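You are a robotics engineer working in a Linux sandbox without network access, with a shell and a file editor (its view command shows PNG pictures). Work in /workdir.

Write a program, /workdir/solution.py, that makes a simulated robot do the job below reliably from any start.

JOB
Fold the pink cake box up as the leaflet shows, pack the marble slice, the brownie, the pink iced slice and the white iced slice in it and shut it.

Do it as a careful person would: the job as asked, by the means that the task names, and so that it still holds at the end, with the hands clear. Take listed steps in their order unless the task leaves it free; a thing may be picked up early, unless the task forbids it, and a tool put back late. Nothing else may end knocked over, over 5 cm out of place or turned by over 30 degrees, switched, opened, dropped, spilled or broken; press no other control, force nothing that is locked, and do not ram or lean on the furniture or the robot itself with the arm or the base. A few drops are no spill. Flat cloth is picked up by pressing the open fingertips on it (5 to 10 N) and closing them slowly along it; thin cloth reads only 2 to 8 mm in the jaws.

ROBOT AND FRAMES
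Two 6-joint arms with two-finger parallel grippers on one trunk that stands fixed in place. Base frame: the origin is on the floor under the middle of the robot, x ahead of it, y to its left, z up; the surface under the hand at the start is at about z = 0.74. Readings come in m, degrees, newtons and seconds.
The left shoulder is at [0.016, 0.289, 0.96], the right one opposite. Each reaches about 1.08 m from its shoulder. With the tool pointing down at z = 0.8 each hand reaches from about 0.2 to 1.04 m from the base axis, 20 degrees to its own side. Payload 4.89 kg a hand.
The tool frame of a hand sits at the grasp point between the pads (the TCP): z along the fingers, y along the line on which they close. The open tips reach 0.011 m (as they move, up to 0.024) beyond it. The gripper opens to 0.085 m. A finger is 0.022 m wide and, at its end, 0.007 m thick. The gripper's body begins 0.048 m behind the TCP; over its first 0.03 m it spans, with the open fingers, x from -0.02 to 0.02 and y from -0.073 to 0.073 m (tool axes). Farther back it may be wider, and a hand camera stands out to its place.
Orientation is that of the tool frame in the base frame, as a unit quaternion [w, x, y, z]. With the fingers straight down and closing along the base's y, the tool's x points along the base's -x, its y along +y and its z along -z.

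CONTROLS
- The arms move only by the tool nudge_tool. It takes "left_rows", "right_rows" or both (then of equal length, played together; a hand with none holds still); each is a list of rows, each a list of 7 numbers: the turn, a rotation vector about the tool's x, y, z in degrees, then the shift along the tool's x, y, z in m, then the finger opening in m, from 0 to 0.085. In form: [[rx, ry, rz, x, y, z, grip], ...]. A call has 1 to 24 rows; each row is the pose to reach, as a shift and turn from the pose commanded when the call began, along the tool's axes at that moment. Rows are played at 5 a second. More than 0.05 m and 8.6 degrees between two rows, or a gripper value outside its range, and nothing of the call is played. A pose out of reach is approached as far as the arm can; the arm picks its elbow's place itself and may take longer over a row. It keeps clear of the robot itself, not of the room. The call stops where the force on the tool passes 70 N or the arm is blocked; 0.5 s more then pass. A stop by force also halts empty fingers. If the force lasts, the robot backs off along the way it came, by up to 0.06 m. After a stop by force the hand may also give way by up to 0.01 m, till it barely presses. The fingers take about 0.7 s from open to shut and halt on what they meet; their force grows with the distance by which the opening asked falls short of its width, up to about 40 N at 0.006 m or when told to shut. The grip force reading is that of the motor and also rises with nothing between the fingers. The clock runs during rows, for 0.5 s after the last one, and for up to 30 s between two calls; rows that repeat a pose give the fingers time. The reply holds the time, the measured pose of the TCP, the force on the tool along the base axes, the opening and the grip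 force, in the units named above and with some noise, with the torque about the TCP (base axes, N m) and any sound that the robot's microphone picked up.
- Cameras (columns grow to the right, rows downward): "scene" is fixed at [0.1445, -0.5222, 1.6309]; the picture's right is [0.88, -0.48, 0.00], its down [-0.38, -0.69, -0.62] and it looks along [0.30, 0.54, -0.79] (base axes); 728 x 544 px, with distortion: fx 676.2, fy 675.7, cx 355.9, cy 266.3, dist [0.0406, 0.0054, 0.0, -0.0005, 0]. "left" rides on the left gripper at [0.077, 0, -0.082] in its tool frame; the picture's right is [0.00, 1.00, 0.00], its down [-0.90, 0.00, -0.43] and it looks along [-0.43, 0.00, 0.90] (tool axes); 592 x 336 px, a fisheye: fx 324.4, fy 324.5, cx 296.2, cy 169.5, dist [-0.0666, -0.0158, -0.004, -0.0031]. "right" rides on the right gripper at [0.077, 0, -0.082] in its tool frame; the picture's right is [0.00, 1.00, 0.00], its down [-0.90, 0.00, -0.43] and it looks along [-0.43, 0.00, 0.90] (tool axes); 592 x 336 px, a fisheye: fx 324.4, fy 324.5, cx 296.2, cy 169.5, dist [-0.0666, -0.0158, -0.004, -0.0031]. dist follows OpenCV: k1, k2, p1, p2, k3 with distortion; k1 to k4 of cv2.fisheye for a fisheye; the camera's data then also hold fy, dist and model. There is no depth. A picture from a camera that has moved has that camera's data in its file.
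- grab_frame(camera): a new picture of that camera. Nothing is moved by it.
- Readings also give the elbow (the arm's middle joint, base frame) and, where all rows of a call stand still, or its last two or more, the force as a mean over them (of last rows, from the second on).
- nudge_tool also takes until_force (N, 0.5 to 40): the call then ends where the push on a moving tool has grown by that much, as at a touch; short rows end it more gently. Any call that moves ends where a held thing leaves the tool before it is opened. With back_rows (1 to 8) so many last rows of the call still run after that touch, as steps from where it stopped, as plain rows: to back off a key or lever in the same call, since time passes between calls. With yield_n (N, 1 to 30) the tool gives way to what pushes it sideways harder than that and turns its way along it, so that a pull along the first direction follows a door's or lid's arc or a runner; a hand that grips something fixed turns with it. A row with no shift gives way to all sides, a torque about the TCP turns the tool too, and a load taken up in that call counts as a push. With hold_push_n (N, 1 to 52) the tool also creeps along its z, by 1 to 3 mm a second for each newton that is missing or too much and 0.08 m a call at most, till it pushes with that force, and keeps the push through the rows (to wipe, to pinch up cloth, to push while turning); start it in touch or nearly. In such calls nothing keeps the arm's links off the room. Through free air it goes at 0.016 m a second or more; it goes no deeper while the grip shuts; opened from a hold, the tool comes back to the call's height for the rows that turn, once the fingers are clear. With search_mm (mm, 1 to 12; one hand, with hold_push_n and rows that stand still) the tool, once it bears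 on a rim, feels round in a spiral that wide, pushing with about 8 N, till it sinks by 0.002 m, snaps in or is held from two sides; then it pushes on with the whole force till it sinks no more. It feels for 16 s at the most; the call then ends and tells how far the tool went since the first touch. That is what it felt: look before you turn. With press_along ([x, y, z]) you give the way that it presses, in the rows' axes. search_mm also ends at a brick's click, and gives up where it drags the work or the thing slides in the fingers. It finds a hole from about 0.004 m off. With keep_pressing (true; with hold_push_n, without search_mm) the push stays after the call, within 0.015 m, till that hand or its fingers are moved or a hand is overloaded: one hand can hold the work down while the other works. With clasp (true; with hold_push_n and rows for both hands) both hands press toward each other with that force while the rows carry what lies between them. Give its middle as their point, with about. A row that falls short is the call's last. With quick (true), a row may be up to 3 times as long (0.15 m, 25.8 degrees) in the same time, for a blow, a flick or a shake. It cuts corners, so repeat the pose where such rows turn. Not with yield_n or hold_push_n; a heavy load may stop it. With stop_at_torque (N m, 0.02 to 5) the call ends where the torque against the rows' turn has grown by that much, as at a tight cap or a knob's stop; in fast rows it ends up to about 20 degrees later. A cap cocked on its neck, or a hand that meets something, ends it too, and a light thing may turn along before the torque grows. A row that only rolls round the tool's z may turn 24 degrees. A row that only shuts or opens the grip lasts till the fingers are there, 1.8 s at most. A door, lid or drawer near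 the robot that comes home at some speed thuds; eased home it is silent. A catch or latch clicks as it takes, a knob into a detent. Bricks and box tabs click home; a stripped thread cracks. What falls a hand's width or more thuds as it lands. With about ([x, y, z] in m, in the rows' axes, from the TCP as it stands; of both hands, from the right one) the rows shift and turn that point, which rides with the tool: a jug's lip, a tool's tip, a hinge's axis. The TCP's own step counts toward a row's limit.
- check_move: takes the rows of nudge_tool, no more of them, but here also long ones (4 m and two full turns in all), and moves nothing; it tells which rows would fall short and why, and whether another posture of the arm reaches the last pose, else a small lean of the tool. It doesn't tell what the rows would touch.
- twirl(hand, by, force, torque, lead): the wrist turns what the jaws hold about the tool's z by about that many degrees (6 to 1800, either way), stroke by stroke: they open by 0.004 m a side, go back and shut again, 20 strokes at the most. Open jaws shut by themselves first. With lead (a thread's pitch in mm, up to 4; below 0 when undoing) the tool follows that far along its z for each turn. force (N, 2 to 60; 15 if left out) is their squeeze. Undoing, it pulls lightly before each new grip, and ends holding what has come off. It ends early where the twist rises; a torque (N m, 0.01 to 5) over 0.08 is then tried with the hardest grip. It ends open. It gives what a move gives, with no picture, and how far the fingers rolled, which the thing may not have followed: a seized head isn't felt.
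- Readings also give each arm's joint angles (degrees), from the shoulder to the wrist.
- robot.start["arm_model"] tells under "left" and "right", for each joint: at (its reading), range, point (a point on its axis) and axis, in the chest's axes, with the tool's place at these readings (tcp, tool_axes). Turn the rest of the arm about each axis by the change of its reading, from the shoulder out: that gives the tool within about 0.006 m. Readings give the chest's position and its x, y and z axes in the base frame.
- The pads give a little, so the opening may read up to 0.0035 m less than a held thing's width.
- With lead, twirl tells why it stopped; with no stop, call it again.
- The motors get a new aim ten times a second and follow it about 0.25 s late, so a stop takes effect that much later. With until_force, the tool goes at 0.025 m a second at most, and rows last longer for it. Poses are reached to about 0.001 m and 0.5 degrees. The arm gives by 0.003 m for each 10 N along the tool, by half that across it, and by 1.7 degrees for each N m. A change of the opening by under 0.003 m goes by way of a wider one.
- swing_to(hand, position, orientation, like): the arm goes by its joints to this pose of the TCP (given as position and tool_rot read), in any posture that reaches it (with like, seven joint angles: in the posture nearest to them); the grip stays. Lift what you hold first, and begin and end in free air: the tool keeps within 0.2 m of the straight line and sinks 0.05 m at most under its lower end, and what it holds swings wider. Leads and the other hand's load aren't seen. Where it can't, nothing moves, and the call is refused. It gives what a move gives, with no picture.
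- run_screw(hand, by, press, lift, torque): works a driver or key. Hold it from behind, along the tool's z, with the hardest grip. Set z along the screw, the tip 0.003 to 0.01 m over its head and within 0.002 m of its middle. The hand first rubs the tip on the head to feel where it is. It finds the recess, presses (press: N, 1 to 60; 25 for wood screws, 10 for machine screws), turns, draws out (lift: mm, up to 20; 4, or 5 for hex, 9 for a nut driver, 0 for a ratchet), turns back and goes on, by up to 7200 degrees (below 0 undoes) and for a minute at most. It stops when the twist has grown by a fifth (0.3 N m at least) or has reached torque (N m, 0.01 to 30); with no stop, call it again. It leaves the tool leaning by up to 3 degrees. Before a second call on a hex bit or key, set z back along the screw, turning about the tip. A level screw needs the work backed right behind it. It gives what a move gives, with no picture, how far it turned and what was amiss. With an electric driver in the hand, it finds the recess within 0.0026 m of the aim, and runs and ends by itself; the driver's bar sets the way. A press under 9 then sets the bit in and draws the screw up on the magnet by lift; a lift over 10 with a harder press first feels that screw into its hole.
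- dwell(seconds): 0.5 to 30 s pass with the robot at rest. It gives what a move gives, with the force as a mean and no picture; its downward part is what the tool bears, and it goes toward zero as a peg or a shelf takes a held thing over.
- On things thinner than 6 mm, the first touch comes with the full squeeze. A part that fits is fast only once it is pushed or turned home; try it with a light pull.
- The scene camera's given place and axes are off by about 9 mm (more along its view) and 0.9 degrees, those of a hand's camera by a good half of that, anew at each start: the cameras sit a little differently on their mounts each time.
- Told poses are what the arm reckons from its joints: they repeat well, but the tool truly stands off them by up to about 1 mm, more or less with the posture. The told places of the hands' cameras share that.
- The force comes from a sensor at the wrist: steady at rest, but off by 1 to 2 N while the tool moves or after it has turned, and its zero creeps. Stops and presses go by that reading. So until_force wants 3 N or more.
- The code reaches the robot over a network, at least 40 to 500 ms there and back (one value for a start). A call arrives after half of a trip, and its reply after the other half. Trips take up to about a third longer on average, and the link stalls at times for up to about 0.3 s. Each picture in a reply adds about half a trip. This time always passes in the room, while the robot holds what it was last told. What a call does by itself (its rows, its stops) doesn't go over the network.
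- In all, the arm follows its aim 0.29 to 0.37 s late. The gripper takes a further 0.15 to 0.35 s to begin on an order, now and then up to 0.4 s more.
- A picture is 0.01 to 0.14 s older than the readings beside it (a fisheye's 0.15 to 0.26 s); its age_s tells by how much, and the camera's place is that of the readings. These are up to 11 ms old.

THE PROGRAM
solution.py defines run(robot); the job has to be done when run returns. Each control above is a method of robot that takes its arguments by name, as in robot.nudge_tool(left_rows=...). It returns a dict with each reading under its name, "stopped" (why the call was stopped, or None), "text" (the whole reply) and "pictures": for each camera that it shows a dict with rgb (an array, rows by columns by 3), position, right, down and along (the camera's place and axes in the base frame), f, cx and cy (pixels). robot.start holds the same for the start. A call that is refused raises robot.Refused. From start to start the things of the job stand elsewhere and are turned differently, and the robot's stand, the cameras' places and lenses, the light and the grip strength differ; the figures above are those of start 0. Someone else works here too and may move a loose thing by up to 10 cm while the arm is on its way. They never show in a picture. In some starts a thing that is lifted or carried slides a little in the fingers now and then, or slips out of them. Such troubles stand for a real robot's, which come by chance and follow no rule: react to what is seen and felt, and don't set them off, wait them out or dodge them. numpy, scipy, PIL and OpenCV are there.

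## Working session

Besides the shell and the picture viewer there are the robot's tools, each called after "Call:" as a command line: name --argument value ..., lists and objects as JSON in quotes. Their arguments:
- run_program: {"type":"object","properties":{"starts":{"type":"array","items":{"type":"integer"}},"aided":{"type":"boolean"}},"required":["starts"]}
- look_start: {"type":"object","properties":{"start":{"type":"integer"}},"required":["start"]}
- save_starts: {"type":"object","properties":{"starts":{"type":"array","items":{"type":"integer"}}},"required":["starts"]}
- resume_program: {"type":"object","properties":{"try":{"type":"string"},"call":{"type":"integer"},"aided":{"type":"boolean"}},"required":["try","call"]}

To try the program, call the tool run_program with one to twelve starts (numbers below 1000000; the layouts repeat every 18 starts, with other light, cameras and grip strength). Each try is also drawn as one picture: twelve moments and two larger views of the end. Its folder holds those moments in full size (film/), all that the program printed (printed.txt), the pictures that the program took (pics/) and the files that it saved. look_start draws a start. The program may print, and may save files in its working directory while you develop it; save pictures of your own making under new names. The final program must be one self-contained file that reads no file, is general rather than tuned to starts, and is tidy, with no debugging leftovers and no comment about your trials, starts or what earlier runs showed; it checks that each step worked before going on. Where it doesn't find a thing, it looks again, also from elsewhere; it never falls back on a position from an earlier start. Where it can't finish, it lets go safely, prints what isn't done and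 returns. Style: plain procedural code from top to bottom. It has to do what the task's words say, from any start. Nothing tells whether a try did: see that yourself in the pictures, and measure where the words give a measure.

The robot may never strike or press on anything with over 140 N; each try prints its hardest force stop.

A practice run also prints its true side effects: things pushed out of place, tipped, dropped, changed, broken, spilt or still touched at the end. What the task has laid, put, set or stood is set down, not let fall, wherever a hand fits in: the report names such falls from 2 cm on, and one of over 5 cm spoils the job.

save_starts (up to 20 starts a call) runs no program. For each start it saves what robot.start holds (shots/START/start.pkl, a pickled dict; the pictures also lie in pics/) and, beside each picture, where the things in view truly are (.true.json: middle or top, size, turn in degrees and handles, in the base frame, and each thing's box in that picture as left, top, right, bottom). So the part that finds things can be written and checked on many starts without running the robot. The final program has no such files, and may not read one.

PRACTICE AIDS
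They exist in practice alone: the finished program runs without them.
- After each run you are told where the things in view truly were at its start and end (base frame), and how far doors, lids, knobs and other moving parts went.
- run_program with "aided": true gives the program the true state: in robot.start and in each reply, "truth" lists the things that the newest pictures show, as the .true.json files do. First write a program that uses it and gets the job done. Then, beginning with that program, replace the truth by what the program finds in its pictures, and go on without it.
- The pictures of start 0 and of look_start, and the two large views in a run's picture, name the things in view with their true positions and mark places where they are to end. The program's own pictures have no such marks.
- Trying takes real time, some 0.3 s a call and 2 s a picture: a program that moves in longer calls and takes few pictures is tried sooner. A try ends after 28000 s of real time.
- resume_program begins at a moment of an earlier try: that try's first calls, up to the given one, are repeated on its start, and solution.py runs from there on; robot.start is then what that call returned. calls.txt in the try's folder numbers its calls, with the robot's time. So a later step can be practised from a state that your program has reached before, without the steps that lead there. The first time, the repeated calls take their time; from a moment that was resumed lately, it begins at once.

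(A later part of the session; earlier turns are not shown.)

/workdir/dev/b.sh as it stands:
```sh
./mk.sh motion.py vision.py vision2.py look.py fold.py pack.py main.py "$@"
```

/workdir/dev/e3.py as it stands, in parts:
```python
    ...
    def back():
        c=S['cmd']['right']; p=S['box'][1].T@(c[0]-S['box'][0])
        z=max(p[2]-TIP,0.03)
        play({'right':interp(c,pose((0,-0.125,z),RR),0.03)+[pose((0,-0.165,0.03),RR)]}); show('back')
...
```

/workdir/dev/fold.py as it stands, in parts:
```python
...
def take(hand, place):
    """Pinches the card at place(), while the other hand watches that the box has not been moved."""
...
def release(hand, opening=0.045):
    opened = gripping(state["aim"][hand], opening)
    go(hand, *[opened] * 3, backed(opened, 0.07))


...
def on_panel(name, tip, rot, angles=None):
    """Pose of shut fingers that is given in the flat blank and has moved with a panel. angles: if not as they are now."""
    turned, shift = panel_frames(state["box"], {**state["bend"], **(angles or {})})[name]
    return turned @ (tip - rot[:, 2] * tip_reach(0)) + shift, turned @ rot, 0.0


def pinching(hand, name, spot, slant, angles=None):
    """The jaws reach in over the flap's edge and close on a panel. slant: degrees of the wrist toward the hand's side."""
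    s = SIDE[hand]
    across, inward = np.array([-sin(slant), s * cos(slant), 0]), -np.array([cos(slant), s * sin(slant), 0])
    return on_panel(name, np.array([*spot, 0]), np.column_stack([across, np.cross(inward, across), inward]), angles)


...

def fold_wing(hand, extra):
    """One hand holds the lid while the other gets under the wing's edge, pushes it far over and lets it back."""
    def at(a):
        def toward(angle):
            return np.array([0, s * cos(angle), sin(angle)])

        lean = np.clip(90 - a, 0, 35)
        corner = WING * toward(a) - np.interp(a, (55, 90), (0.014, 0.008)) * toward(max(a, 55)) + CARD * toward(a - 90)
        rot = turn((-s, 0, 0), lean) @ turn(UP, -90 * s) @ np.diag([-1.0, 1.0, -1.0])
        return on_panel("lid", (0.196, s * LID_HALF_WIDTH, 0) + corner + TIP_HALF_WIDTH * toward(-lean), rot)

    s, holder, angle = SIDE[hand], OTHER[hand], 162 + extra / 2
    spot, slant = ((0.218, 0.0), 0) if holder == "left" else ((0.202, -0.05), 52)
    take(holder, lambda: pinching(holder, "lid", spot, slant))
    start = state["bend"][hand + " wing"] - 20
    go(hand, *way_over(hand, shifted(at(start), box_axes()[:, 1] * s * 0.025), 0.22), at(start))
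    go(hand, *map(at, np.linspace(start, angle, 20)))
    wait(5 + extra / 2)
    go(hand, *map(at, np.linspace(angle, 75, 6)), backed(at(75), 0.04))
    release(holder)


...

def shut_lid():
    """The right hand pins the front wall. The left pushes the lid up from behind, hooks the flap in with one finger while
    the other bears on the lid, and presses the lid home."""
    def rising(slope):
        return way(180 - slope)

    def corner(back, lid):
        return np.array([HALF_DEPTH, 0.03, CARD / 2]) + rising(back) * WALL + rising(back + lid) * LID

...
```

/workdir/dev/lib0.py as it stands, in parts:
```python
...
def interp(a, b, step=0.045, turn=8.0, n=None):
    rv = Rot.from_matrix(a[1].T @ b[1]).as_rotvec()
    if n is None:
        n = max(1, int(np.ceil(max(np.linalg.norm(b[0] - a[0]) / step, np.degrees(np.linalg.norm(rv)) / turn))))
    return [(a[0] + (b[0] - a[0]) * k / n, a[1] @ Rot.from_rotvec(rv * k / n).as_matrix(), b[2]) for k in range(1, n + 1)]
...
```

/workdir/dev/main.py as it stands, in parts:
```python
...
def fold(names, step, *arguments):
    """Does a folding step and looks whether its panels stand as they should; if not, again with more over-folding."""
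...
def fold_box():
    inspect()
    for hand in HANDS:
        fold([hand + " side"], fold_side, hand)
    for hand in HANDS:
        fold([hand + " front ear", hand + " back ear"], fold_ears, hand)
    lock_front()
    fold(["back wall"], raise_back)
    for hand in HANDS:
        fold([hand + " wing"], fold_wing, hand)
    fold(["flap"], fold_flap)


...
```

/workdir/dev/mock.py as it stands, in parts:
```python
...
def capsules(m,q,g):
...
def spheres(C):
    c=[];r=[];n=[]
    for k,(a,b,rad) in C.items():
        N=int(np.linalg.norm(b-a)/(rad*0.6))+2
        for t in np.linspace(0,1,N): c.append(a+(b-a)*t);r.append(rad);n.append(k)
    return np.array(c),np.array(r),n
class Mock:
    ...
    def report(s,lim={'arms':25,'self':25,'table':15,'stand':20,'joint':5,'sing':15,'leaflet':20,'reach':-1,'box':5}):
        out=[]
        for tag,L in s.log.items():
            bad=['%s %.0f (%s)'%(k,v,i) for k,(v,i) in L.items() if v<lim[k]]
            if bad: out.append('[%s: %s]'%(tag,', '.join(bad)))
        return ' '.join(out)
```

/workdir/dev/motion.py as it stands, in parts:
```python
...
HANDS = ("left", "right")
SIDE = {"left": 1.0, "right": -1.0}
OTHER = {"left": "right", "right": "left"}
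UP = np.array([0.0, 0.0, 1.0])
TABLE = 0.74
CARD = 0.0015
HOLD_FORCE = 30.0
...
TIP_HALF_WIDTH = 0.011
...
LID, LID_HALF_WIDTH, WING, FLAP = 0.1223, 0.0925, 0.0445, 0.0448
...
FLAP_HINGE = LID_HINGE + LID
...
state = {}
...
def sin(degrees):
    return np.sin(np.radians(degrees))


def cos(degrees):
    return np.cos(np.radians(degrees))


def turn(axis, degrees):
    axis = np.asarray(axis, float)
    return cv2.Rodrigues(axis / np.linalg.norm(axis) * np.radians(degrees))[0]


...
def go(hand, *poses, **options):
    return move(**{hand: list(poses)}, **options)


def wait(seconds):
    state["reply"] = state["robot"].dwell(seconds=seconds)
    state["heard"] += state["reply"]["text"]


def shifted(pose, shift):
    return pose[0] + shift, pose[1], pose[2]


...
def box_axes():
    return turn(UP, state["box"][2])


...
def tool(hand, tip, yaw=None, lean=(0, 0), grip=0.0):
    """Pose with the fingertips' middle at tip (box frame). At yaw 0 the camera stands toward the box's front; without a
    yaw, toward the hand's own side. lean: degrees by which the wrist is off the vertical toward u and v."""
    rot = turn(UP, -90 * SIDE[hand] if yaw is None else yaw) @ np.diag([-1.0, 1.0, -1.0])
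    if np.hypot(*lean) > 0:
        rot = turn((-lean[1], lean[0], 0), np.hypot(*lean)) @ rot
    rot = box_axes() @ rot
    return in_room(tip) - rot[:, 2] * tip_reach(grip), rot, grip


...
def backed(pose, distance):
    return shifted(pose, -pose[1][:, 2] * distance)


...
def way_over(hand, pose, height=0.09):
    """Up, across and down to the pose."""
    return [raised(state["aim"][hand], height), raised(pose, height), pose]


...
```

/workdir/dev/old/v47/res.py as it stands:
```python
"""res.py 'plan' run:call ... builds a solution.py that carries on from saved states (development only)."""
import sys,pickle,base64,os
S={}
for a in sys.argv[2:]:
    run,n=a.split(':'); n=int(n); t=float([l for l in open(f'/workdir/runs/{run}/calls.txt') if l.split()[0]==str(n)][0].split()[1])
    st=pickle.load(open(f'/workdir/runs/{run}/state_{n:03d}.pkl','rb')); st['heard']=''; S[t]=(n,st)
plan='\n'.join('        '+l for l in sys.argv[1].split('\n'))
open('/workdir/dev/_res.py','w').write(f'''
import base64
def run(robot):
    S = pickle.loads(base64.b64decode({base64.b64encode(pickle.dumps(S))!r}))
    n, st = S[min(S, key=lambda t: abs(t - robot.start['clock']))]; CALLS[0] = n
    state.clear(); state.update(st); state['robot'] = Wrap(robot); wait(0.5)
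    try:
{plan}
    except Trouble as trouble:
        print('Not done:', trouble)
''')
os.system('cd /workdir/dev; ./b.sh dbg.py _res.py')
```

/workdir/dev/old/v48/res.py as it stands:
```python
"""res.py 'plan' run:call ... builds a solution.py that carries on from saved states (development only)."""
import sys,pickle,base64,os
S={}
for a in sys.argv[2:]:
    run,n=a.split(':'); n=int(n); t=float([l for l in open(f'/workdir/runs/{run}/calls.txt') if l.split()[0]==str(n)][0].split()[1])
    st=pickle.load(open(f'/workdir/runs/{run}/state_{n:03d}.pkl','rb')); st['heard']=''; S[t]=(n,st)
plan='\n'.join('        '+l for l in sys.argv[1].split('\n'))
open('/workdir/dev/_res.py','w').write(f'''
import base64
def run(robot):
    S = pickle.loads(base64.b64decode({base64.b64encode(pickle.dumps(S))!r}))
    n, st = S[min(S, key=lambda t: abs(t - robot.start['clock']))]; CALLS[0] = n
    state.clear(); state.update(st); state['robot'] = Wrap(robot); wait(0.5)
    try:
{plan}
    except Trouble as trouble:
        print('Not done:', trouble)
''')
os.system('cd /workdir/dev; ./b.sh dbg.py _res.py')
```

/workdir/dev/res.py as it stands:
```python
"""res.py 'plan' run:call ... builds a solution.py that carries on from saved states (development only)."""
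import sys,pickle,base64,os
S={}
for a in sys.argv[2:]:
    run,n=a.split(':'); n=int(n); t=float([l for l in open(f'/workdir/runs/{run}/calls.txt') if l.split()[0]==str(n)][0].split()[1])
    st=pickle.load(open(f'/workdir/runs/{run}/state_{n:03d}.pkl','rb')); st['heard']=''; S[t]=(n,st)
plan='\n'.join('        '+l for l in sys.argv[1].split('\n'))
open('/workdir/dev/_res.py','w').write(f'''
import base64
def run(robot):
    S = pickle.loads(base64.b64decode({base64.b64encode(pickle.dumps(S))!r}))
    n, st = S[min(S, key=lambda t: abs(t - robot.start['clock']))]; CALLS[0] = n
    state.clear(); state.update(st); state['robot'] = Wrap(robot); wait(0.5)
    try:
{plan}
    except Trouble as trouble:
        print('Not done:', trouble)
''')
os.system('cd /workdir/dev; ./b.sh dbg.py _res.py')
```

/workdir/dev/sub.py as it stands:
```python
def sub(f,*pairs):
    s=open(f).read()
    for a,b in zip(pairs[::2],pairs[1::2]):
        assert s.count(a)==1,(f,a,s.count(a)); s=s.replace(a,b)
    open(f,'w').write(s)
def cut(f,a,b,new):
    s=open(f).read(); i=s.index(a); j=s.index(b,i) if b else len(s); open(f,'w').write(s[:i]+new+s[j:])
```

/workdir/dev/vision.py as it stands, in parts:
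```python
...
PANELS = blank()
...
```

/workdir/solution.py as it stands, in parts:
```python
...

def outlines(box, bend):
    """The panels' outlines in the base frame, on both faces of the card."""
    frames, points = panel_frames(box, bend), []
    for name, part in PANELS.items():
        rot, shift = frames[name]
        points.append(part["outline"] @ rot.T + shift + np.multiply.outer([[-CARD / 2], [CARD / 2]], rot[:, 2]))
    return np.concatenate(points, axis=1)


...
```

```bash
cd /workdir; cut -c1-230 runs/050_start23/log.txt
```

```text
146  t248 | brownie=[-93,-342,15]/-19/t0 ms=[-65,-263,15]/-19/t0 box=[0,0,1]/-0/t0 bw=-0 fw=90 iw=91 lbe=89 lfe=90 ls=89 rbe=89 rfe=90 rs=89 wt=88 pis=[1,-376,15]/-19/t0 wis=[29,-296,15]/-19/t0
147 raise_back/take t250 R[-62.9,-30.2,92.9] g45.1 |
148 take/box_stayed pic left |
   MATCH 1 True [294,294] [0.4318,0.1824,-0.8329] true at [0.2,-0.4] 
149 raise_back/take t253 R[-61.9,-29.8,21.1] g6.4/25N | box=[1,0,1]/-0/t0 bw=0 iw=93
150 raise_back t254 R[-62.3,-30.8,21.2] g6.4/26N | box=[0,-2,1]/0/t0
151 raise_back t255 R[-71.1,-30.2,20.5] g6.4/26N | box=[-6,-1,27]/0/t24 bw=-2
152 raise_back t259 L[182.9,58.9,86.0] g65.3 Fl[4,6,0] Fr[-7,-3,1] | box=[-8,-3,26]/-1/t23 lw=1 lid=-1
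153 raise_back t260 Fl[0,3,-2] R[-62.9,-30.4,21.5] g6.4/26N | box=[0,-1,2]/0/t1 lw=3 lid=11 flap=-0
154 raise_back t263 L[178.4,52.4,83.1] g1.9 Fr[-3,0,0] | lw=1 lid=4
155 raise_back t265 L[63.8,51.7,141.7] g1.9 Fr[-3,-1,0] | lbe=90 lid=1
156 raise_back t271 Fr[-3,-1,0] |
157 raise_back t273 L[163.3,51.6,100.4] g1.9 | box=[1,-1,1]/0/t0 lid=-0
158 raise_back/release t275 L[191.0,113.2,127.3] g44.8 |
159 raise_back/release t278 R[-62.2,-30.3,93.8] g45.4 | box=[0,-1,1]/0/t0 wt=86
160 inspect t280 L[49.5,100.2,250.1] g84.8 R[49.9,-100.3,249.5] g85.1 | lbe=89
161 inspect t282 |
162 inspect pic left |
163 inspect pic right |
   MATCH 2 True [547,547] [0.4251,0.1817,-0.0617] true at [-0.1,-0.7] fw=89(90) wt=90(86) iw=90(93) bw=39(-2) ls=90(89) lfe=90(90) lbe=96(89) rs=90(89) rfe=90(90) rbe=118(89)
   SAVED 163
164 fold_wing/take t285 R[205.0,-106.9,116.7] g45.1 | bw=40
165 take/box_stayed pic left |
   MATCH 1 True [273,273] [0.4247,0.1821,-0.1684] true at [0.3,-1.1] 
166 fold_wing/take t288 R[170.6,-49.8,88.2] g1.9 |
167 fold_wing t291 L[187.5,133.8,57.6] g0.0 Fl[0,-3,0] Fr[-3,-2,-2] |
168 fold_wing t297 L[157.3,68.7,94.2] g0.0 | bw=39 lw=158 lid=1
169 fold_wing t302 | box=[0,0,1]/0/t0
170 fold_wing t305 L[123.6,122.9,137.2] g0.0 | box=[0,-1,1]/0/t0 lw=92 lid=0
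171 fold_wing/release t308 R[205.0,-107.6,116.4] g44.8 |
172 inspect t310 L[50.4,99.5,250.6] g84.8 R[50.5,-100.5,250.1] g84.8 |
173 inspect t311 |
174 inspect pic left |
175 inspect pic right |
   MATCH 2 True [552,552] [0.4253,0.1813,-0.0962] true at [-0.3,-0.3] fw=89(90) wt=90(86) iw=90(93) bw=39(39) ls=90(89) lw=92(92) lfe=90(90) lbe=100(89) rs=90(89) rfe=90(90) rbe=118(89)
   SAVED 175
176 fold_wing/take t315 L[238.7,-0.0,142.9] g44.8 |
177 take/box_stayed pic right |
   MATCH 1 True [269,269] [0.4252,0.1816,-0.109] true at [-0.2,-0.6] 
178 fold_wing/take t318 L[183.1,-0.3,97.6] g1.9 | lid=-0
179 fold_wing t321 R[188.1,-135.0,57.0] g0.0 |
180 fold_wing t326 Fl[0,3,-1] R[158.5,-69.0,93.9] g0.0 Fr[-2,0,3] | lid=1 rw=161
181 fold_wing t332 Fl[0,3,-1] Fr[-3,0,2] |
182 fold_wing t334 R[123.3,-123.6,136.6] g0.0 | lid=0 rw=94
183 fold_wing/release t337 L[239.2,-0.2,143.0] g44.8 |
184 inspect t339 L[50.1,100.5,249.8] g84.8 R[49.6,-100.0,249.9] g84.8 |
185 inspect t340 |
186 inspect pic left |
187 inspect pic right |
   MATCH 2 True [583,583] [0.4252,0.1812,-0.0492] true at [-0.2,-0.2] fw=89(90) wt=90(86) iw=90(93) bw=39(39) ls=90(89) lw=92(92) lfe=90(90) lbe=100(89) rs=90(89) rw=95(94) rfe=90(90) rbe=119(89)
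   SAVED 187
188 fold_flap/take t344 L[258.0,4.4,219.6] g44.8 |
189 take/box_stayed pic right |
   MATCH 1 True [293,293] [0.4248,0.181,0.017] true at [0.2,-0.0] 
190 fold_flap/take t347 L[215.9,-1.5,118.4] g1.9 | bw=38 lid=-0 flap=3
191 fold_flap t352 STOP(row 16 : the arm was blocked; the commanded pose i) L[191.9,1.3,112.2] g1.9 <the left forearm leant on something,up to 49 N> | box=[7,-4,1]/2/t0 bw=36 ls=92 lid=2 flap=123 rbe=88 wt=90
192 let_go/release t354 L[125.9,1.2,134.0] g19.8 | box=[-66,-5,1]/2/t0 bw=40 lid=1 flap=82
193 let_go/release t355 R[49.4,-113.8,318.4] g84.8 |
194 inspect t359 L[49.4,100.0,248.9] g85.1 R[50.0,-100.4,250.2] g84.8 | box=[-30,-2,1]/1/t0 bw=37 lid=-0 flap=63
195 inspect t360 |
196 inspect pic left |
197 inspect pic right |
   MATCH 2 True [574,573] [0.3927,0.1787,1.3534] true at [2.3,0.2] fw=91(90) wt=90(90) iw=90(93) bw=36(37) flap=61(63) ls=90(92) lw=92(92) lfe=90(90) lbe=98(89) rs=90(89) rw=95(94) rfe=90(90) rbe=119(88)
   SAVED 197
```

View /workdir/runs/050_start23/film.png

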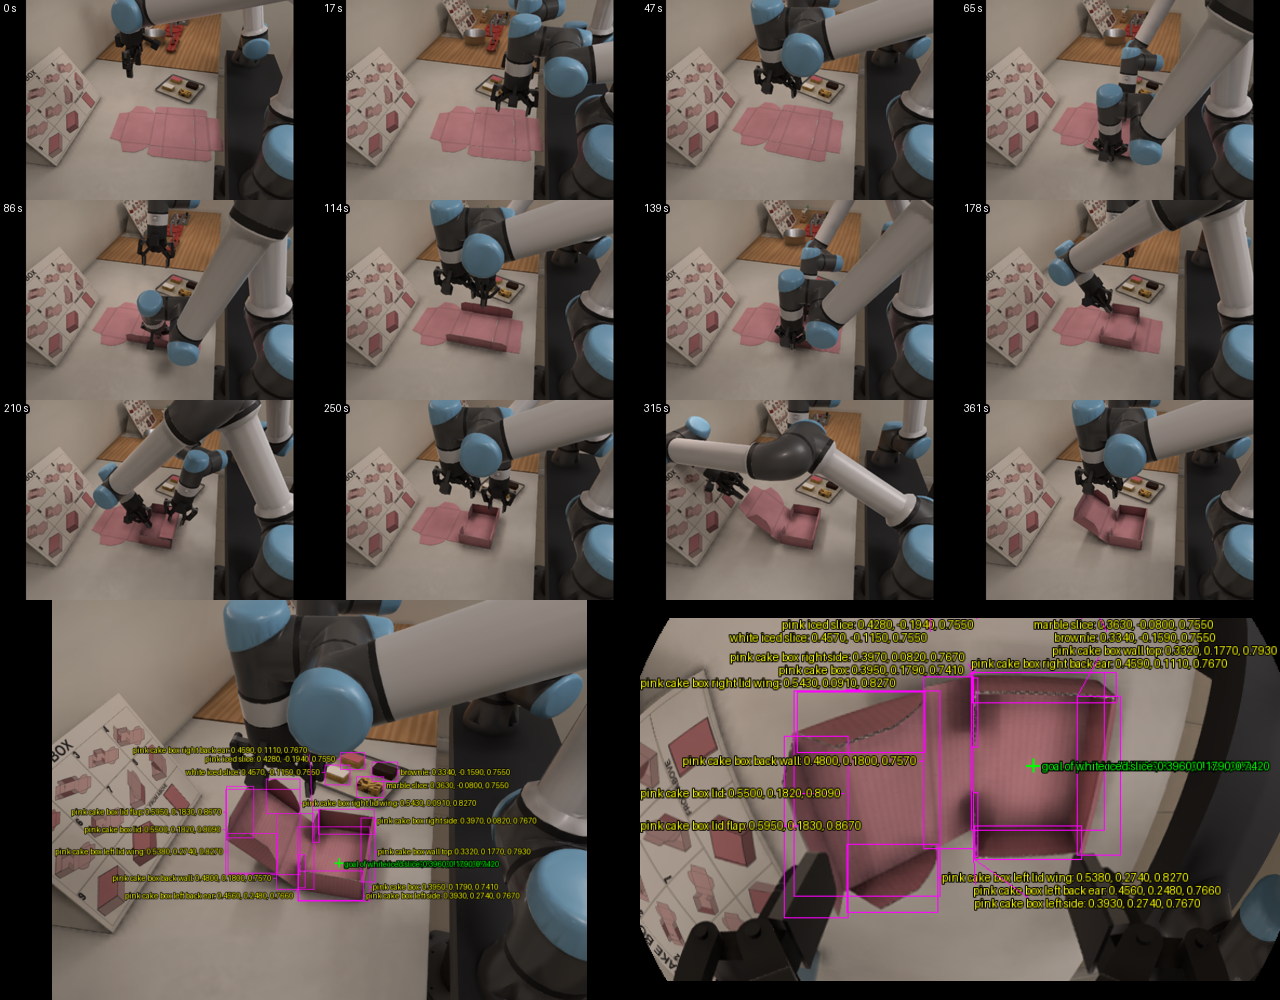

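```bash
cd /workdir/dev; sed -n '191,192p' ../runs/050_start23/calls.txt | cut -c1-400; ls ../runs/050_start23/film; cat > t11.py <<'E'
import mock,numpy as np
G={}; exec(open('/workdir/solution.py').read(),G); r=mock.Mock(5); G['MOCK']=True; st=G['state']; G['begin'](r)
st['box']=np.array([0.425,0.181,0]); st['bend']['back wall']=39
G['go']('left',G['watching']('left'))
for a in range(0,135,6):
    p=G['pinching']("left","flap",(G['FLAP_HINGE']+0.015,0.0),0,{"flap":a,"back wall":min(39,160-a)})
    G['go']('left',p)
    if a>90:
        C=mock.capsules(r.m['left'],r.q['left'],0)
        print(a,r.q['left'].round(),{k:(C[k][0].round(3).tolist(),C[k][1].round(3).tolist()) for k in ('w1','fore')})
E
python3 t11.py
```

```text
191 351.6 s nudge_tool
192 353.6 s nudge_tool
00_0s.png
01_17s.png
02_47s.png
03_65s.png
04_86s.png
05_114s.png
06_139s.png
07_178s.png
08_210s.png
09_250s.png
10_315s.png
11_361s.png
96 [ 15.  27.   0. 130. 201. 101. -79.] {'w1': ([0.357, 0.2, 0.98], [0.396, 0.342, 0.98]), 'fore': ([0.241, 0.363, 1.34], [0.39, 0.322, 0.98])}
102 [ 16.  31.   0. 132. 213. 102. -80.] {'w1': ([0.345, 0.199, 0.951], [0.385, 0.34, 0.951]), 'fore': ([0.267, 0.353, 1.325], [0.38, 0.321, 0.951])}
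108 [ 17.  36.   0. 132. 224. 104. -81.] {'w1': ([0.336, 0.197, 0.921], [0.378, 0.338, 0.921]), 'fore': ([0.296, 0.342, 1.305], [0.372, 0.319, 0.921])}
114 [ 17.  41.   0. 132. 235. 105. -82.] {'w1': ([0.33, 0.195, 0.89], [0.374, 0.335, 0.89]), 'fore': ([0.325, 0.33, 1.279], [0.368, 0.316, 0.89])}
120 [ 18.  47.   0. 131. 246. 107. -83.] {'w1': ([0.327, 0.193, 0.859], [0.372, 0.332, 0.859]), 'fore': ([0.353, 0.318, 1.25], [0.366, 0.313, 0.859])}
126 [ 18.  50.   0. 129. 248. 107. -84.] {'w1': ([0.336, 0.192, 0.841], [0.38, 0.332, 0.841]), 'fore': ([0.368, 0.315, 1.233], [0.374, 0.313, 0.841])}
132 [ 17.  53.   0. 127. 249. 106. -84.] {'w1': ([0.345, 0.192, 0.825], [0.389, 0.332, 0.825]), 'fore': ([0.381, 0.313, 1.217], [0.383, 0.313, 0.825])}
```

```bash
cd /workdir/dev; python3 - <<'E'
from sub import *
cut('fold.py','def fold_wing','def shut_lid','''def push_over(hand, name, hinge, length, yaw, angle, seconds):
    """The fingers get under the edge of a panel that hangs on the lid, push it over to angle and let it back."""
    def toward(a):
        return np.cross(UP, axis) * cos(a) + UP * sin(a)

    def at(a):
        lean = np.clip(90 - a, 0, 35)
        corner = length * toward(a) - np.interp(a, (55, 90), (0.014, 0.008)) * toward(max(a, 55)) + CARD * toward(a - 90)
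        return on_panel("lid", (*hinge, 0) + corner + TIP_HALF_WIDTH * toward(-lean), turn(axis, -lean) @ turn(UP, yaw) @ DOWN)

    axis, start = PANELS[name]["axis"], state["bend"][name] - 20
    go(hand, *way_over(hand, shifted(at(start), box_axes() @ toward(0) * 0.025), 0.22), at(start))
    go(hand, *map(at, np.linspace(start, angle, 20)))
    wait(seconds)
    go(hand, *map(at, np.linspace(angle, 55, 8)), backed(at(55), 0.04))


def fold_wing(hand, extra):
    s, holder = SIDE[hand], OTHER[hand]
    spot, slant = ((0.218, 0.0), 0) if holder == "left" else ((0.202, -0.05), 52)
    take(holder, lambda: pinching(holder, "lid", spot, slant))
    push_over(hand, hand + " wing", (0.196, s * LID_HALF_WIDTH), WING, -90 * s, 163 + extra / 2, 5 + extra / 2)
    release(holder)


def fold_flap(extra):
    """The flap is creased only lightly: its spring against the front wall keeps the lid shut."""
    def on_wing(angles=None):
        return on_panel("right wing", np.array([0.18, -LID_HALF_WIDTH - 0.02, 0]),
                        turn((1, 0, 0), 90) @ turn((0, 1, 0), 15) @ DOWN, angles)

    take("right", on_wing)
    go("right", on_wing({"right wing": 78}))
    push_over("left", "flap", (FLAP_HINGE, 0.045), FLAP, 0, 126 + extra, 2)
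    go("right", on_wing())
    release("right")


''')
sub('motion.py','''TABLE = 0.74
''','''DOWN = np.diag([-1.0, 1.0, -1.0])
TABLE = 0.74
''','@ np.diag([-1.0, 1.0, -1.0])','@ DOWN')
sub('main.py','''    fold(["back wall"], raise_back)
''','''    state["fixed"] |= {hand + " back ear" for hand in HANDS}
    fold(["back wall"], raise_back)
''')
E
./b.sh dbg.py; time python3 mockrun.py 0 5 9 | cut -c1-700
```

```text
0 t=513 calls=221 [0.425 0.14  0.   ]  
5 t=509 calls=221 [0.425 0.183 0.   ]  
9 t=515 calls=221 [0.425 0.23  0.   ]  
real	0m23.002s
user	0m22.377s
sys	0m0.567s
```

```bash
cd /workdir/dev; python3 res.py 'state["bend"].update({"left back ear": 90, "right back ear": 90}); state["fixed"] |= {hand + " back ear" for hand in HANDS}
fold(["flap"], fold_flap)
pack_box()
shut_box()' 050_start23:187
```

```text
(no output)
```

Call:
resume_program --try "050_start23" --call 187 --aided true

```text
start 23: the program ran to its end; ended at 548 s after 123 calls; force stops 0; side effects: none; picture: runs/051_start23/film.png
truly, at the start (base frame, m): pink cake box middle [0.349, 0.169, 0.741], turned -83.0 degrees; marble slice middle [0.363, -0.08, 0.755], turned -110.0 degrees; pink cake box inside top [0.351, 0.17, 0.742], turned -83.0 degrees; brownie middle [0.334, -0.159, 0.755], turned -110.0 degrees; pink iced slice middle [0.428, -0.194, 0.755], turned -110.0 degrees; white iced slice middle [0.457, -0.115, 0.755], turned -110.0 degrees; pink cake box lid middle [0.526, 0.191, 0.741], turned to -0.0 degrees (shut 90.0, open 0.0); pink cake box lid flap middle [0.608, 0.201, 0.741], turned to -0.0 degrees (shut 90.0, open 0.0); pink cake box back wall middle [0.44, 0.18, 0.741], turned to -0.0 degrees (shut 90.0, open 0.0); pink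 cake box right lid wing middle [0.543, 0.08, 0.741], turned to 0.0 degrees (shut 90.0, open 0.0); pink cake box left lid wing middle [0.515, 0.303, 0.741], turned to 0.0 degrees (shut 90.0, open 0.0); pink cake box right back ear middle [0.454, 0.06, 0.741], turned to 0.0 degrees (shut 90.0, open 0.0); pink cake box left back ear middle [0.424, 0.301, 0.741], turned to 0.0 degrees (shut 90.0, open 0.0); pink cake box right side middle [0.364, 0.048, 0.741], turned to -0.0 degrees (shut 90.0, open 0.0); pink cake box left side middle [0.335, 0.291, 0.741], turned to -0.0 degrees (shut 90.0, open 0.0); cake finger tray middle [0.396, -0.137, 0.745], turned -110.0 degrees
truly, at the end (base frame, m): pink cake box right lid wing middle [0.426, 0.089, 0.773], turned to 93.8 degrees (shut 90.0, open 0.0); pink cake box lid middle [0.429, 0.181, 0.793], turned to 92.4 degrees (shut 90.0, open 0.0); pink cake box left lid wing middle [0.426, 0.272, 0.773], turned to 91.9 degrees (shut 90.0, open 0.0); pink cake box right side middle [0.423, 0.084, 0.767], turned to 89.5 degrees (shut 90.0, open 0.0); pink cake box left side middle [0.423, 0.277, 0.767], turned to 89.5 degrees (shut 90.0, open 0.0); pink cake box back wall middle [0.489, 0.181, 0.767], turned to 87.7 degrees (shut 90.0, open 0.0); pink cake box wall top middle [0.361, 0.181, 0.793], turned to 85.9 degrees (shut 90.0, open 0.0); pink cake box left front ear middle [0.361, 0.248, 0.767], turned to 89.6 degrees (shut 90.0, open 0.0); pink cake box lid flap middle [0.367, 0.181, 0.771], turned to 87.4 degrees (shut 90.0, open 0.0); pink cake box inner wall middle [0.364, 0.181, 0.768], turned to 93.3 degrees (shut 90.0, open 0.0); pink cake box front wall middle [0.359, 0.181, 0.767], turned to 89.5 degrees (shut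 90.0, open 0.0); cake finger tray middle [0.396, -0.137, 0.745], turned -110.0 degrees; box leaflet middle [0.86, 0.248, 0.873], turned -86.0 degrees
truly, parts that move: pink cake box lid turns from 90 (shut) to 0 (open) degrees: -0 at the start, -0.9 to 93 on the way, 92.4 at the end; pink cake box lid flap turns from 90 (shut) to 0 (open) degrees: -0 at the start, -0.1 to 132.3 on the way, 87.4 at the end; pink cake box back wall turns from 90 (shut) to 0 (open) degrees: -0 at the start, -2.4 to 87.7 on the way, 87.7 at the end; pink cake box right lid wing turns from 90 (shut) to 0 (open) degrees: 0 at the start, 0 to 161.1 on the way, 93.8 at the end; pink cake box left lid wing turns from 90 (shut) to 0 (open) degrees: 0 at the start, 0 to 158 on the way, 91.9 at the end; pink cake box right back ear turns from 90 (shut) to 0 (open) degrees: 0 at the start, 0 to 89.6 on the way, 89.5 at the end; pink cake box left back ear turns from 90 (shut) to 0 (open) degrees: 0 at the start, 0 to 89.6 on the way, 89.5 at the end; pink cake box right side turns from 90 (shut) to 0 (open) degrees: -0 at the start, -0 to 89.5 on the way, 89.5 at the end
```

```bash
cd /workdir; grep -n -v -E 'pic (left|right)|hover_over|lies_in|pick_slice|place_slice|set_down|SLICE|MATCH 1' runs/051_start23/log.txt | cut -c1-200 | cut -d: -f2- | head -60; grep -E 'STOP|<' runs/051_start23/log.txt | cut -c1-200
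```

```text
188  t342 | brownie=[-91,-340,15]/-20/t0 ms=[-62,-261,15]/-20/t0 box=[0,0,1]/0/t0 lbe=89 lfe=90 lw=92 ls=89 flap=-0 rbe=89 rw=94 rs=89 wt=86 pis=[3,-375,15]/-20/t0 wis=[32,-296,15]/-20/t0
189 fold_flap/take t345 R[112.6,-84.5,154.6] g44.8 Fr[-5,0,2] | bw=39 iw=93
191 fold_flap/take t349 R[141.5,-91.0,88.7] g1.9 Fr[-5,1,2] | rw=95
192 fold_flap t350 R[142.5,-97.1,89.4] g1.9 Fr[-4,0,1] | box=[1,-1,1]/0/t0 rw=78
193 fold_flap/push_over t355 L[254.1,45.2,110.7] g0.0 Fl[0,8,-2] Fr[-4,0,1] |
194 fold_flap/push_over t359 L[173.9,46.7,129.9] g0.0 Fl[2,9,2] Fr[-7,-3,1] | box=[-18,-29,5]/10/t3 bw=36 lid=3 flap=96 rw=86
195 fold_flap/push_over t362 Fl[2,9,2] Fr[-7,-3,1] |
196 fold_flap/push_over t365 L[206.5,45.1,181.6] g0.0 Fl[0,8,-2] Fr[-4,0,1] | box=[-2,-2,1]/0/t0 bw=39 lid=-0 flap=53 rw=78
197 fold_flap t366 Fl[-1,8,-2] R[141.5,-90.5,89.5] g1.9 Fr[-5,1,2] | box=[-2,0,1]/0/t0 bw=38 lid=0 rw=95
198 fold_flap/release t368 Fl[-1,9,-2] R[112.9,-84.9,154.5] g44.8 Fr[-5,1,1] | box=[-2,-1,1]/0/t0 rw=94
199 inspect t372 L[49.2,101.0,250.3] g85.1 R[49.7,-99.7,250.1] g84.8 |
200 inspect t373 |
   MATCH 2 True [606,606] [0.4218,0.1805,-0.0725] true at [1.2,-0.5] fw=90(?) wt=90(86) iw=90(93) bw=38(38) flap=51(53) ls=90(89) lw=92(92) lfe=90(90) lbe=90(89) rs=90(89) rw=95(94) rfe=90(?) rbe=9
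   SAVED 202
203 fold_flap/take t378 R[115.9,-84.5,153.5] g44.8 Fr[-5,0,1] |
205 fold_flap/take t381 R[143.2,-91.2,87.6] g1.9 Fr[-4,1,2] | rw=95
206 fold_flap t382 R[143.7,-96.7,87.6] g1.9 Fr[-4,1,1] | rw=78
207 fold_flap/push_over t386 L[231.5,44.8,134.6] g0.0 Fl[-1,8,-2] Fr[-4,0,1] |
208 fold_flap/push_over t390 L[174.6,44.4,121.1] g0.0 Fl[0,6,0] Fr[-6,1,1] | box=[-2,-5,1]/1/t0 lid=1 flap=132 rw=79
209 fold_flap/push_over t393 Fl[0,6,0] Fr[-5,0,1] | box=[-1,-5,1]/1/t0
210 fold_flap/push_over t396 L[211.6,44.5,178.9] g0.0 Fl[0,8,-2] Fr[-4,0,1] | box=[1,-2,1]/0/t0 lid=0 flap=74 rw=78
211 fold_flap t397 Fl[-1,8,-2] R[143.1,-90.5,87.6] g1.9 Fr[-4,1,2] | box=[1,-1,1]/0/t0 lid=1 rw=95
212 fold_flap/release t400 Fl[-1,8,-2] R[115.7,-84.0,153.8] g44.8 Fr[-4,0,1] | lid=0 rw=94
213 inspect t403 L[50.5,99.3,249.2] g84.8 R[49.7,-100.2,249.9] g84.8 |
214 inspect t404 |
   MATCH 2 True [595,595] [0.4218,0.1807,-0.1339] true at [1.2,-0.7] fw=90(?) wt=90(86) iw=90(93) bw=37(38) flap=74(74) ls=90(89) lw=92(92) lfe=90(90) lbe=90(89) rs=90(89) rw=95(94) rfe=90(?) rbe=9
   SAVED 216
217  t406 L[48.9,240.0,250.4] g84.8 | fw=90
286 inspect t507 L[49.5,100.5,250.2] g84.8 R[49.5,-99.6,250.2] g85.1 |
287 inspect t508 |
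   MATCH 2 True [583,583] [0.4214,0.1806,-0.1007] true at [1.6,-0.6] fw=91(90) wt=90(86) iw=90(93) bw=37(38) flap=73(74) ls=90(89) lw=92(92) lfe=90(90) lbe=90(89) rs=90(89) rw=95(94) rfe=90(90) rb
   SAVED 289
290 shut_lid/hold t512 R[-70.4,-44.6,90.5] g0.0 Fr[-3,0,1] |
292 shut_lid/hold t514 R[-70.4,-44.7,55.6] g0.0 Fr[-3,0,1] |
293 hold/press_down t516 R[-69.7,-44.4,51.1] g0.0 Fr[-4,-3,19] |
295 shut_box/shut_lid t520 L[234.2,30.0,62.3] g0.0 Fl[-1,8,-1] Fr[-4,-3,19] |
296 shut_box/shut_lid t522 L[76.2,30.6,163.1] g0.0 Fl[0,8,-2] Fr[-4,-4,21] | brownie=[4,21,14]/0/t0 ms=[3,64,14]/-1/t0 box=[2,0,1]/0/t0 lid=5 wis=[5,-67,13]/0/t0
297 shut_box/shut_lid t524 L[-11.2,29.6,117.9] g0.0 Fl[1,10,-1] Fr[-4,-3,21] | brownie=[4,21,13]/0/t0 ms=[3,64,13]/-1/t0 lid=50 pis=[4,-23,13]/0/t0
298 shut_box/shut_lid t527 L[-15.0,29.8,120.4] g0.0 Fr[-4,0,19] | fw=91
299 shut_box/shut_lid t529 L[-26.5,29.7,128.8] g47.7 Fr[-4,0,19] |
300 shut_box/shut_lid t530 L[-23.7,29.9,105.3] g48.0 Fr[-4,-1,19] | lid=53 flap=87 wis=[5,-66,13]/0/t0
301 shut_box/shut_lid t532 L[-24.7,30.0,82.4] g48.0 Fr[-4,-1,20] | lid=70 flap=98
302 shut_box/shut_lid t533 L[-28.4,29.5,69.2] g48.0 Fr[-4,-1,21] | ms=[4,64,13]/-1/t0 lid=77
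303 shut_box/shut_lid t536 L[-35.4,30.1,81.3] g60.5 Fr[-4,-1,21] | flap=96
304 shut_box/shut_lid t538 L[-41.1,29.4,59.0] g60.2 Fr[-4,-1,21] | ls=90 lid=93 flap=87 rs=90
305 shut_box/shut_lid t541 Fr[-4,-1,20] | brownie=[5,21,13]/0/t0
306 shut_box/shut_lid t542 L[-40.2,29.5,119.3] g60.2 Fr[-4,-1,20] | fw=90
307 shut_box/inspect t546 L[50.4,100.2,249.4] g85.1 R[47.8,-101.6,245.7] g84.8 | bw=88 lbe=90 lid=92 rbe=90 wis=[5,-67,13]/0/t0
308 shut_box/inspect t548 |
   MATCH 2 True [590,545] [0.4213,0.181,0.1196] true at [1.7,0.0] fw=91(90) wt=90(86) iw=90(93) bw=85(88) lid=94(92) flap=87(87) ls=90(90) lw=91(92) lfe=90(90) lbe=90(90) rs=90(90) rw=95(94) rfe=9
   SAVED 310
229 place_slice/set_down t425 STOP(row 15 : the force on the tool changed by as much ) R[3.2,64.7,10.2] g60.5/9N HELD[0,0,16] | ms=[3,64,13]/-2/t0
246 place_slice/set_down t450 STOP(row 15 : the force on the tool changed by as much ) R[3.1,21.1,10.6] g60.2/10N HELD[0,0,16] | brownie=[3,21,13]/0/t0
263 place_slice/set_down t475 STOP(row 15 : the force on the tool changed by as much ) R[3.1,-21.8,10.3] g60.2/10N HELD[2,0,16] | pis=[3,-24,13]/0/t0
280 place_slice/set_down t499 STOP(row 15 : the force on the tool changed by as much ) R[3.5,-64.5,9.9] g60.2/9N HELD[2,0,16] | wis=[3,-67,13]/0/t0
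```

```bash
cd /workdir/dev; cat > t11.py <<'E'
import mock,numpy as np
G={}; exec(open('/workdir/solution.py').read(),G); G['MOCK']=True; st=G['state']
for y in (0.14,0.23):
  for slant,v in ((0,0),(20,0.02),(30,0.03),(40,0.04),(50,0.045)):
    r=mock.Mock(5); G['begin'](r); r.things.pop('box leaflet',None)
    st['box']=np.array([0.425,y,0]); st['bend'].update({'back wall':41,'front wall':90,'wall top':90,'inner wall':90,'left side':90,'right side':90})
    G['move'](left=[G['watching']('left')],right=[G['watching']('right')]); r.log={}
    O=G['outlines'](st['box'],st['bend'])[0]; O=O[G['in_box'](O[0]*0+O[0])[0]*0+((O[:,0]-0.425)<0.06)]
    out=[]
    for a in range(0,133,4):
        p=G['pinching']("left","flap",(G['FLAP_HINGE']+0.015,v),slant,{"flap":a,"back wall":min(41,156-a)})
        G['go']('left',p)
        if a in(116,124,132):
            C=mock.capsules(r.m['left'],r.q['left'],0); X=mock.spheres({k:C[k] for k in ('w1','fore','w2')})
            out.append('%d: tab %.0f box %.0f'%(a,(X[0][:,2].min()-0.74-0.06)*1000,(np.linalg.norm(X[0][:,None]-O[None],axis=2).min()-0.06)*1000))
    print(y,slant,out,r.q['left'].round(),r.report({'arms':15,'self':20,'table':15,'stand':20,'joint':15,'sing':25,'leaflet':15,'reach':-1,'box':5}))
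E
python3 t11.py
```

```text
Traceback (most recent call last):
  File "/workdir/dev/t11.py", line 8, in <module>
    O=G['outlines'](st['box'],st['bend'])[0]; O=O[G['in_box'](O[0]*0+O[0])[0]*0+((O[:,0]-0.425)<0.06)]
                                                ~^^^^^^^^^^^^^^^^^^^^^^^^^^^^^^^^^^^^^^^^^^^^^^^^^^^^^
IndexError: arrays used as indices must be of integer (or boolean) type
```

```bash
cd /workdir/dev; sed -i "s/O=O\[G\['in_box'\].*/O=O[O[:,0]-0.425<0.06]/" t11.py; python3 t11.py
```

```text
0.14 0 ['116: tab 55 box 15', '124: tab 35 box -9', '132: tab 13 box -33'] [ 22.  51.   0. 123. 239. 110. -81.] 
0.14 20 ['116: tab 46 box -2', '124: tab 26 box -20', '132: tab 5 box -37'] [  6.  52.   0. 130. 249.  75. -88.] 
0.14 30 ['116: tab 39 box 20', '124: tab 19 box 9', '132: tab -2 box 4'] [ -3.  54.   0. 130. 249.  58. -91.] [: table 15 (leftw2)]
0.14 40 ['116: tab 32 box 51', '124: tab 12 box 46', '132: tab -10 box 44'] [-10.  55.   0. 128. 245.  41. -96.] [: table 7 (leftw2)]
0.14 50 ['116: tab 27 box 77', '124: tab 6 box 74', '132: tab -16 box 75'] [ -14.   56.    0.  126.  237.   27. -103.] [: table 1 (leftw2)]
0.23 0 ['116: tab 53 box 15', '124: tab 33 box -10', '132: tab 12 box -33'] [  9.  51.   0. 131. 248.  98. -86.] 
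0.23 20 ['116: tab 48 box -3', '124: tab 28 box -23', '132: tab 7 box -44'] [ -9.  53.   0. 135. 252.  62. -94.] 
0.23 30 ['116: tab 45 box 11', '124: tab 25 box -2', '132: tab 3 box -11'] [ -17.   53.    0.  134.  247.   45. -100.] 
0.23 40 ['116: tab 47 box 37', '124: tab 25 box 28', '132: tab 3 box 24'] [ -23.   54.    0.  132.  237.   30. -109.] 
0.23 50 ['116: tab 65 box 64', '124: tab 40 box 55', '132: tab 15 box 49'] [ -26.   52.    0.  130.  217.   19. -124.] [: sing 18 (left)]
```

```bash
cd /workdir/dev; python3 - <<'E'
from sub import *
sub('fold.py','hinge, length, yaw, angle, seconds):\n    """The fingers get','hinge, length, rot, angle, seconds):\n    """The fingers get',
'turn(axis, -lean) @ turn(UP, yaw) @ DOWN)','turn(axis, -lean) @ rot @ DOWN)',
'WING, -90 * s, 163','WING, turn(UP, -90 * s), 163',
'(FLAP_HINGE, 0.045), FLAP, 0, 126','(FLAP_HINGE, -0.02), FLAP, turn((-1, 0, 0), 22), 126',
'np.array([0.18, -LID_HALF_WIDTH - 0.02, 0])','np.array([0.17, -LID_HALF_WIDTH - 0.014, 0])',
'turn((1, 0, 0), 90) @ turn((0, 1, 0), 15) @ DOWN','turn((1, 0, 0), 90) @ DOWN')
E
./b.sh dbg.py; sed -i "s/'arms':15,'self'/'arms':int(os.environ.get('A',15)),'self'/" mockrun.py; A=30 python3 mockrun.py 0 9 | tr '[' '\n' | grep -E 'flap|wing|push_over|raise_back|take|release'
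```

```text
(no output)
```

```bash
cd /workdir/dev; A=90 python3 mockrun.py 0 | tr '[' '\n' | grep -E 'flap|wing|push_over|raise_back|take|release'; python3 res.py 'state["bend"].update({"left back ear": 90, "right back ear": 90}); state["fixed"] |= {hand + " back ear" for hand in HANDS}
fold(["flap"], fold_flap)' 050_start23:187
```

```text
raise_back/take: arms 73 (link-1-0.005/knob)] 
raise_back: arms 90 (finger-1-0.005/link-1-0.005)] 
fold_wing/push_over: arms 50 (finger-1-0.005/finger-1-0.005)] 
fold_flap/push_over: arms 32 (link-10.005/link1-0.005)] 
```

Call:
resume_program --try "050_start23" --call 187 --aided true

```text
start 23: the program ran to its end; ended at 372 s after 15 calls; force stops 0; side effects: none; picture: runs/052_start23/film.png
truly, at the start (base frame, m): pink cake box middle [0.349, 0.169, 0.741], turned -83.0 degrees; marble slice middle [0.363, -0.08, 0.755], turned -110.0 degrees; pink cake box inside top [0.351, 0.17, 0.742], turned -83.0 degrees; brownie middle [0.334, -0.159, 0.755], turned -110.0 degrees; pink iced slice middle [0.428, -0.194, 0.755], turned -110.0 degrees; white iced slice middle [0.457, -0.115, 0.755], turned -110.0 degrees; pink cake box lid middle [0.526, 0.191, 0.741], turned to -0.0 degrees (shut 90.0, open 0.0); pink cake box lid flap middle [0.608, 0.201, 0.741], turned to -0.0 degrees (shut 90.0, open 0.0); pink cake box back wall middle [0.44, 0.18, 0.741], turned to -0.0 degrees (shut 90.0, open 0.0); pink cake box right lid wing middle [0.543, 0.08, 0.741], turned to 0.0 degrees (shut 90.0, open 0.0); pink cake box left lid wing middle [0.515, 0.303, 0.741], turned to 0.0 degrees (shut 90.0, open 0.0); pink cake box right back ear middle [0.454, 0.06, 0.741], turned to 0.0 degrees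 (shut 90.0, open 0.0); pink cake box left back ear middle [0.424, 0.301, 0.741], turned to 0.0 degrees (shut 90.0, open 0.0); pink cake box right side middle [0.364, 0.048, 0.741], turned to -0.0 degrees (shut 90.0, open 0.0); pink cake box left side middle [0.335, 0.291, 0.741], turned to -0.0 degrees (shut 90.0, open 0.0); cake finger tray middle [0.396, -0.137, 0.745], turned -110.0 degrees
truly, at the end (base frame, m): pink cake box middle [0.424, 0.18, 0.741], turned -90.0 degrees; marble slice middle [0.363, -0.08, 0.755], turned -110.0 degrees; pink cake box inside top [0.426, 0.18, 0.742], turned -90.0 degrees; brownie middle [0.334, -0.159, 0.755], turned -110.0 degrees; pink iced slice middle [0.428, -0.194, 0.755], turned -110.0 degrees; white iced slice middle [0.457, -0.115, 0.755], turned -110.0 degrees; pink cake box right lid wing middle [0.569, 0.089, 0.828], turned to 94.3 degrees (shut 90.0, open 0.0); pink cake box left lid wing middle [0.568, 0.272, 0.828], turned to 92.2 degrees (shut 90.0, open 0.0); pink cake box lid flap middle [0.619, 0.181, 0.87], turned to 69.0 degrees (shut 90.0, open 0.0); pink cake box right back ear middle [0.487, 0.112, 0.767], turned to 88.8 degrees (shut 90.0, open 0.0); pink cake box left back ear middle [0.487, 0.249, 0.767], turned to 88.8 degrees (shut 90.0, open 0.0); pink cake box lid middle [0.578, 0.181, 0.811], turned to 0.1 degrees (shut 90.0, open 0.0); pink cake box right side middle [0.425, 0.084, 0.767], turned to 89.1 degrees (shut 90.0, open 0.0); pink cake box left side middle [0.424, 0.277, 0.767], turned to 89.1 degrees (shut 90.0, open 0.0); pink cake box wall top middle [0.362, 0.18, 0.793], turned to 86.0 degrees (shut 90.0, open 0.0); pink cake box left front ear middle [0.362, 0.247, 0.767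], turned to 89.6 degrees (shut 90.0, open 0.0)
truly, parts that move: pink cake box lid turns from 90 (shut) to 0 (open) degrees: -0 at the start, -0 to 1.4 on the way, 0.1 at the end; pink cake box lid flap turns from 90 (shut) to 0 (open) degrees: -0 at the start, -0.1 to 123.6 on the way, 69 at the end; pink cake box back wall turns from 90 (shut) to 0 (open) degrees: -0 at the start, -0 to 39.1 on the way, 38.1 at the end; pink cake box right lid wing turns from 90 (shut) to 0 (open) degrees: 0 at the start, 0 to 95.3 on the way, 94.3 at the end; pink cake box left lid wing turns from 90 (shut) to 0 (open) degrees: 0 at the start, 0 to 92.3 on the way, 92.2 at the end; pink cake box right back ear turns from 90 (shut) to 0 (open) degrees: 0 at the start, 0 to 88.9 on the way, 88.8 at the end; pink cake box left back ear turns from 90 (shut) to 0 (open) degrees: 0 at the start, 0 to 89.3 on the way, 88.8 at the end; pink cake box right side turns from 90 (shut) to 0 (open) degrees: -0 at the start, -0 to 89.1 on the way, 89.1 at the end
```

```bash
cd /workdir; cut -c1-200 runs/052_start23/log.txt | grep -v pic
```

```text
188  t342 | brownie=[-91,-340,15]/-20/t0 ms=[-62,-261,15]/-20/t0 box=[0,0,1]/0/t0 lbe=89 lfe=90 lw=92 ls=89 flap=-0 rbe=89 rw=94 rs=89 wt=86 pis=[3,-375,15]/-20/t0 wis=[32,-296,15]/-20/t0
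189 fold_flap/take t345 R[92.7,-84.7,134.0] g44.8 Fr[-4,0,1] | bw=39 iw=93
   MATCH 1 True [291,291] [0.425,0.1815,-0.0733] true at [0.0,-0.5] 
191 fold_flap/take t348 R[138.0,-91.3,78.1] g1.9 Fr[-5,0,2] | rw=95
192 fold_flap t350 R[138.7,-95.5,77.9] g1.9 Fr[-5,0,2] | box=[1,0,1]/0/t0 lid=1 rw=78
193 fold_flap/push_over t354 L[255.5,-20.2,110.3] g0.0 Fl[0,7,-3] Fr[-4,0,1] |
194 fold_flap/push_over t358 L[173.4,-20.1,128.4] g0.0 Fl[1,5,0] Fr[-5,-1,1] | box=[-2,-4,1]/1/t0 bw=38 flap=124 rw=79
195 fold_flap/push_over t361 Fl[0,5,-1] Fr[-5,0,1] | box=[-2,-3,1]/1/t0
196 fold_flap/push_over t364 L[208.2,-5.1,179.6] g0.0 Fl[-1,8,-3] Fr[-4,0,1] | box=[0,-1,1]/0/t0 bw=39 flap=69 rw=78
197 fold_flap t365 Fl[-1,7,-2] R[138.4,-91.0,77.7] g1.9 Fr[-5,0,2] | box=[-1,-1,1]/0/t0 bw=38 rw=95
198 fold_flap/release t368 Fl[-1,7,-2] R[92.5,-85.1,133.6] g44.8 Fr[-5,0,2] | lid=0 rw=94
199 inspect t371 L[50.0,100.1,250.0] g85.1 R[50.3,-99.4,250.0] g84.8 |
200 inspect t372 |
   MATCH 2 True [602,602] [0.4232,0.1804,0.2139] true at [0.8,-0.4] fw=90(?) wt=90(86) iw=90(93) bw=38(38) flap=69(69) ls=90(89) lw=92(92) lfe=90(90) lbe=90(89) rs=90(89) rw=95(94) rfe=90(?) rbe=90(89
   SAVED 202
```

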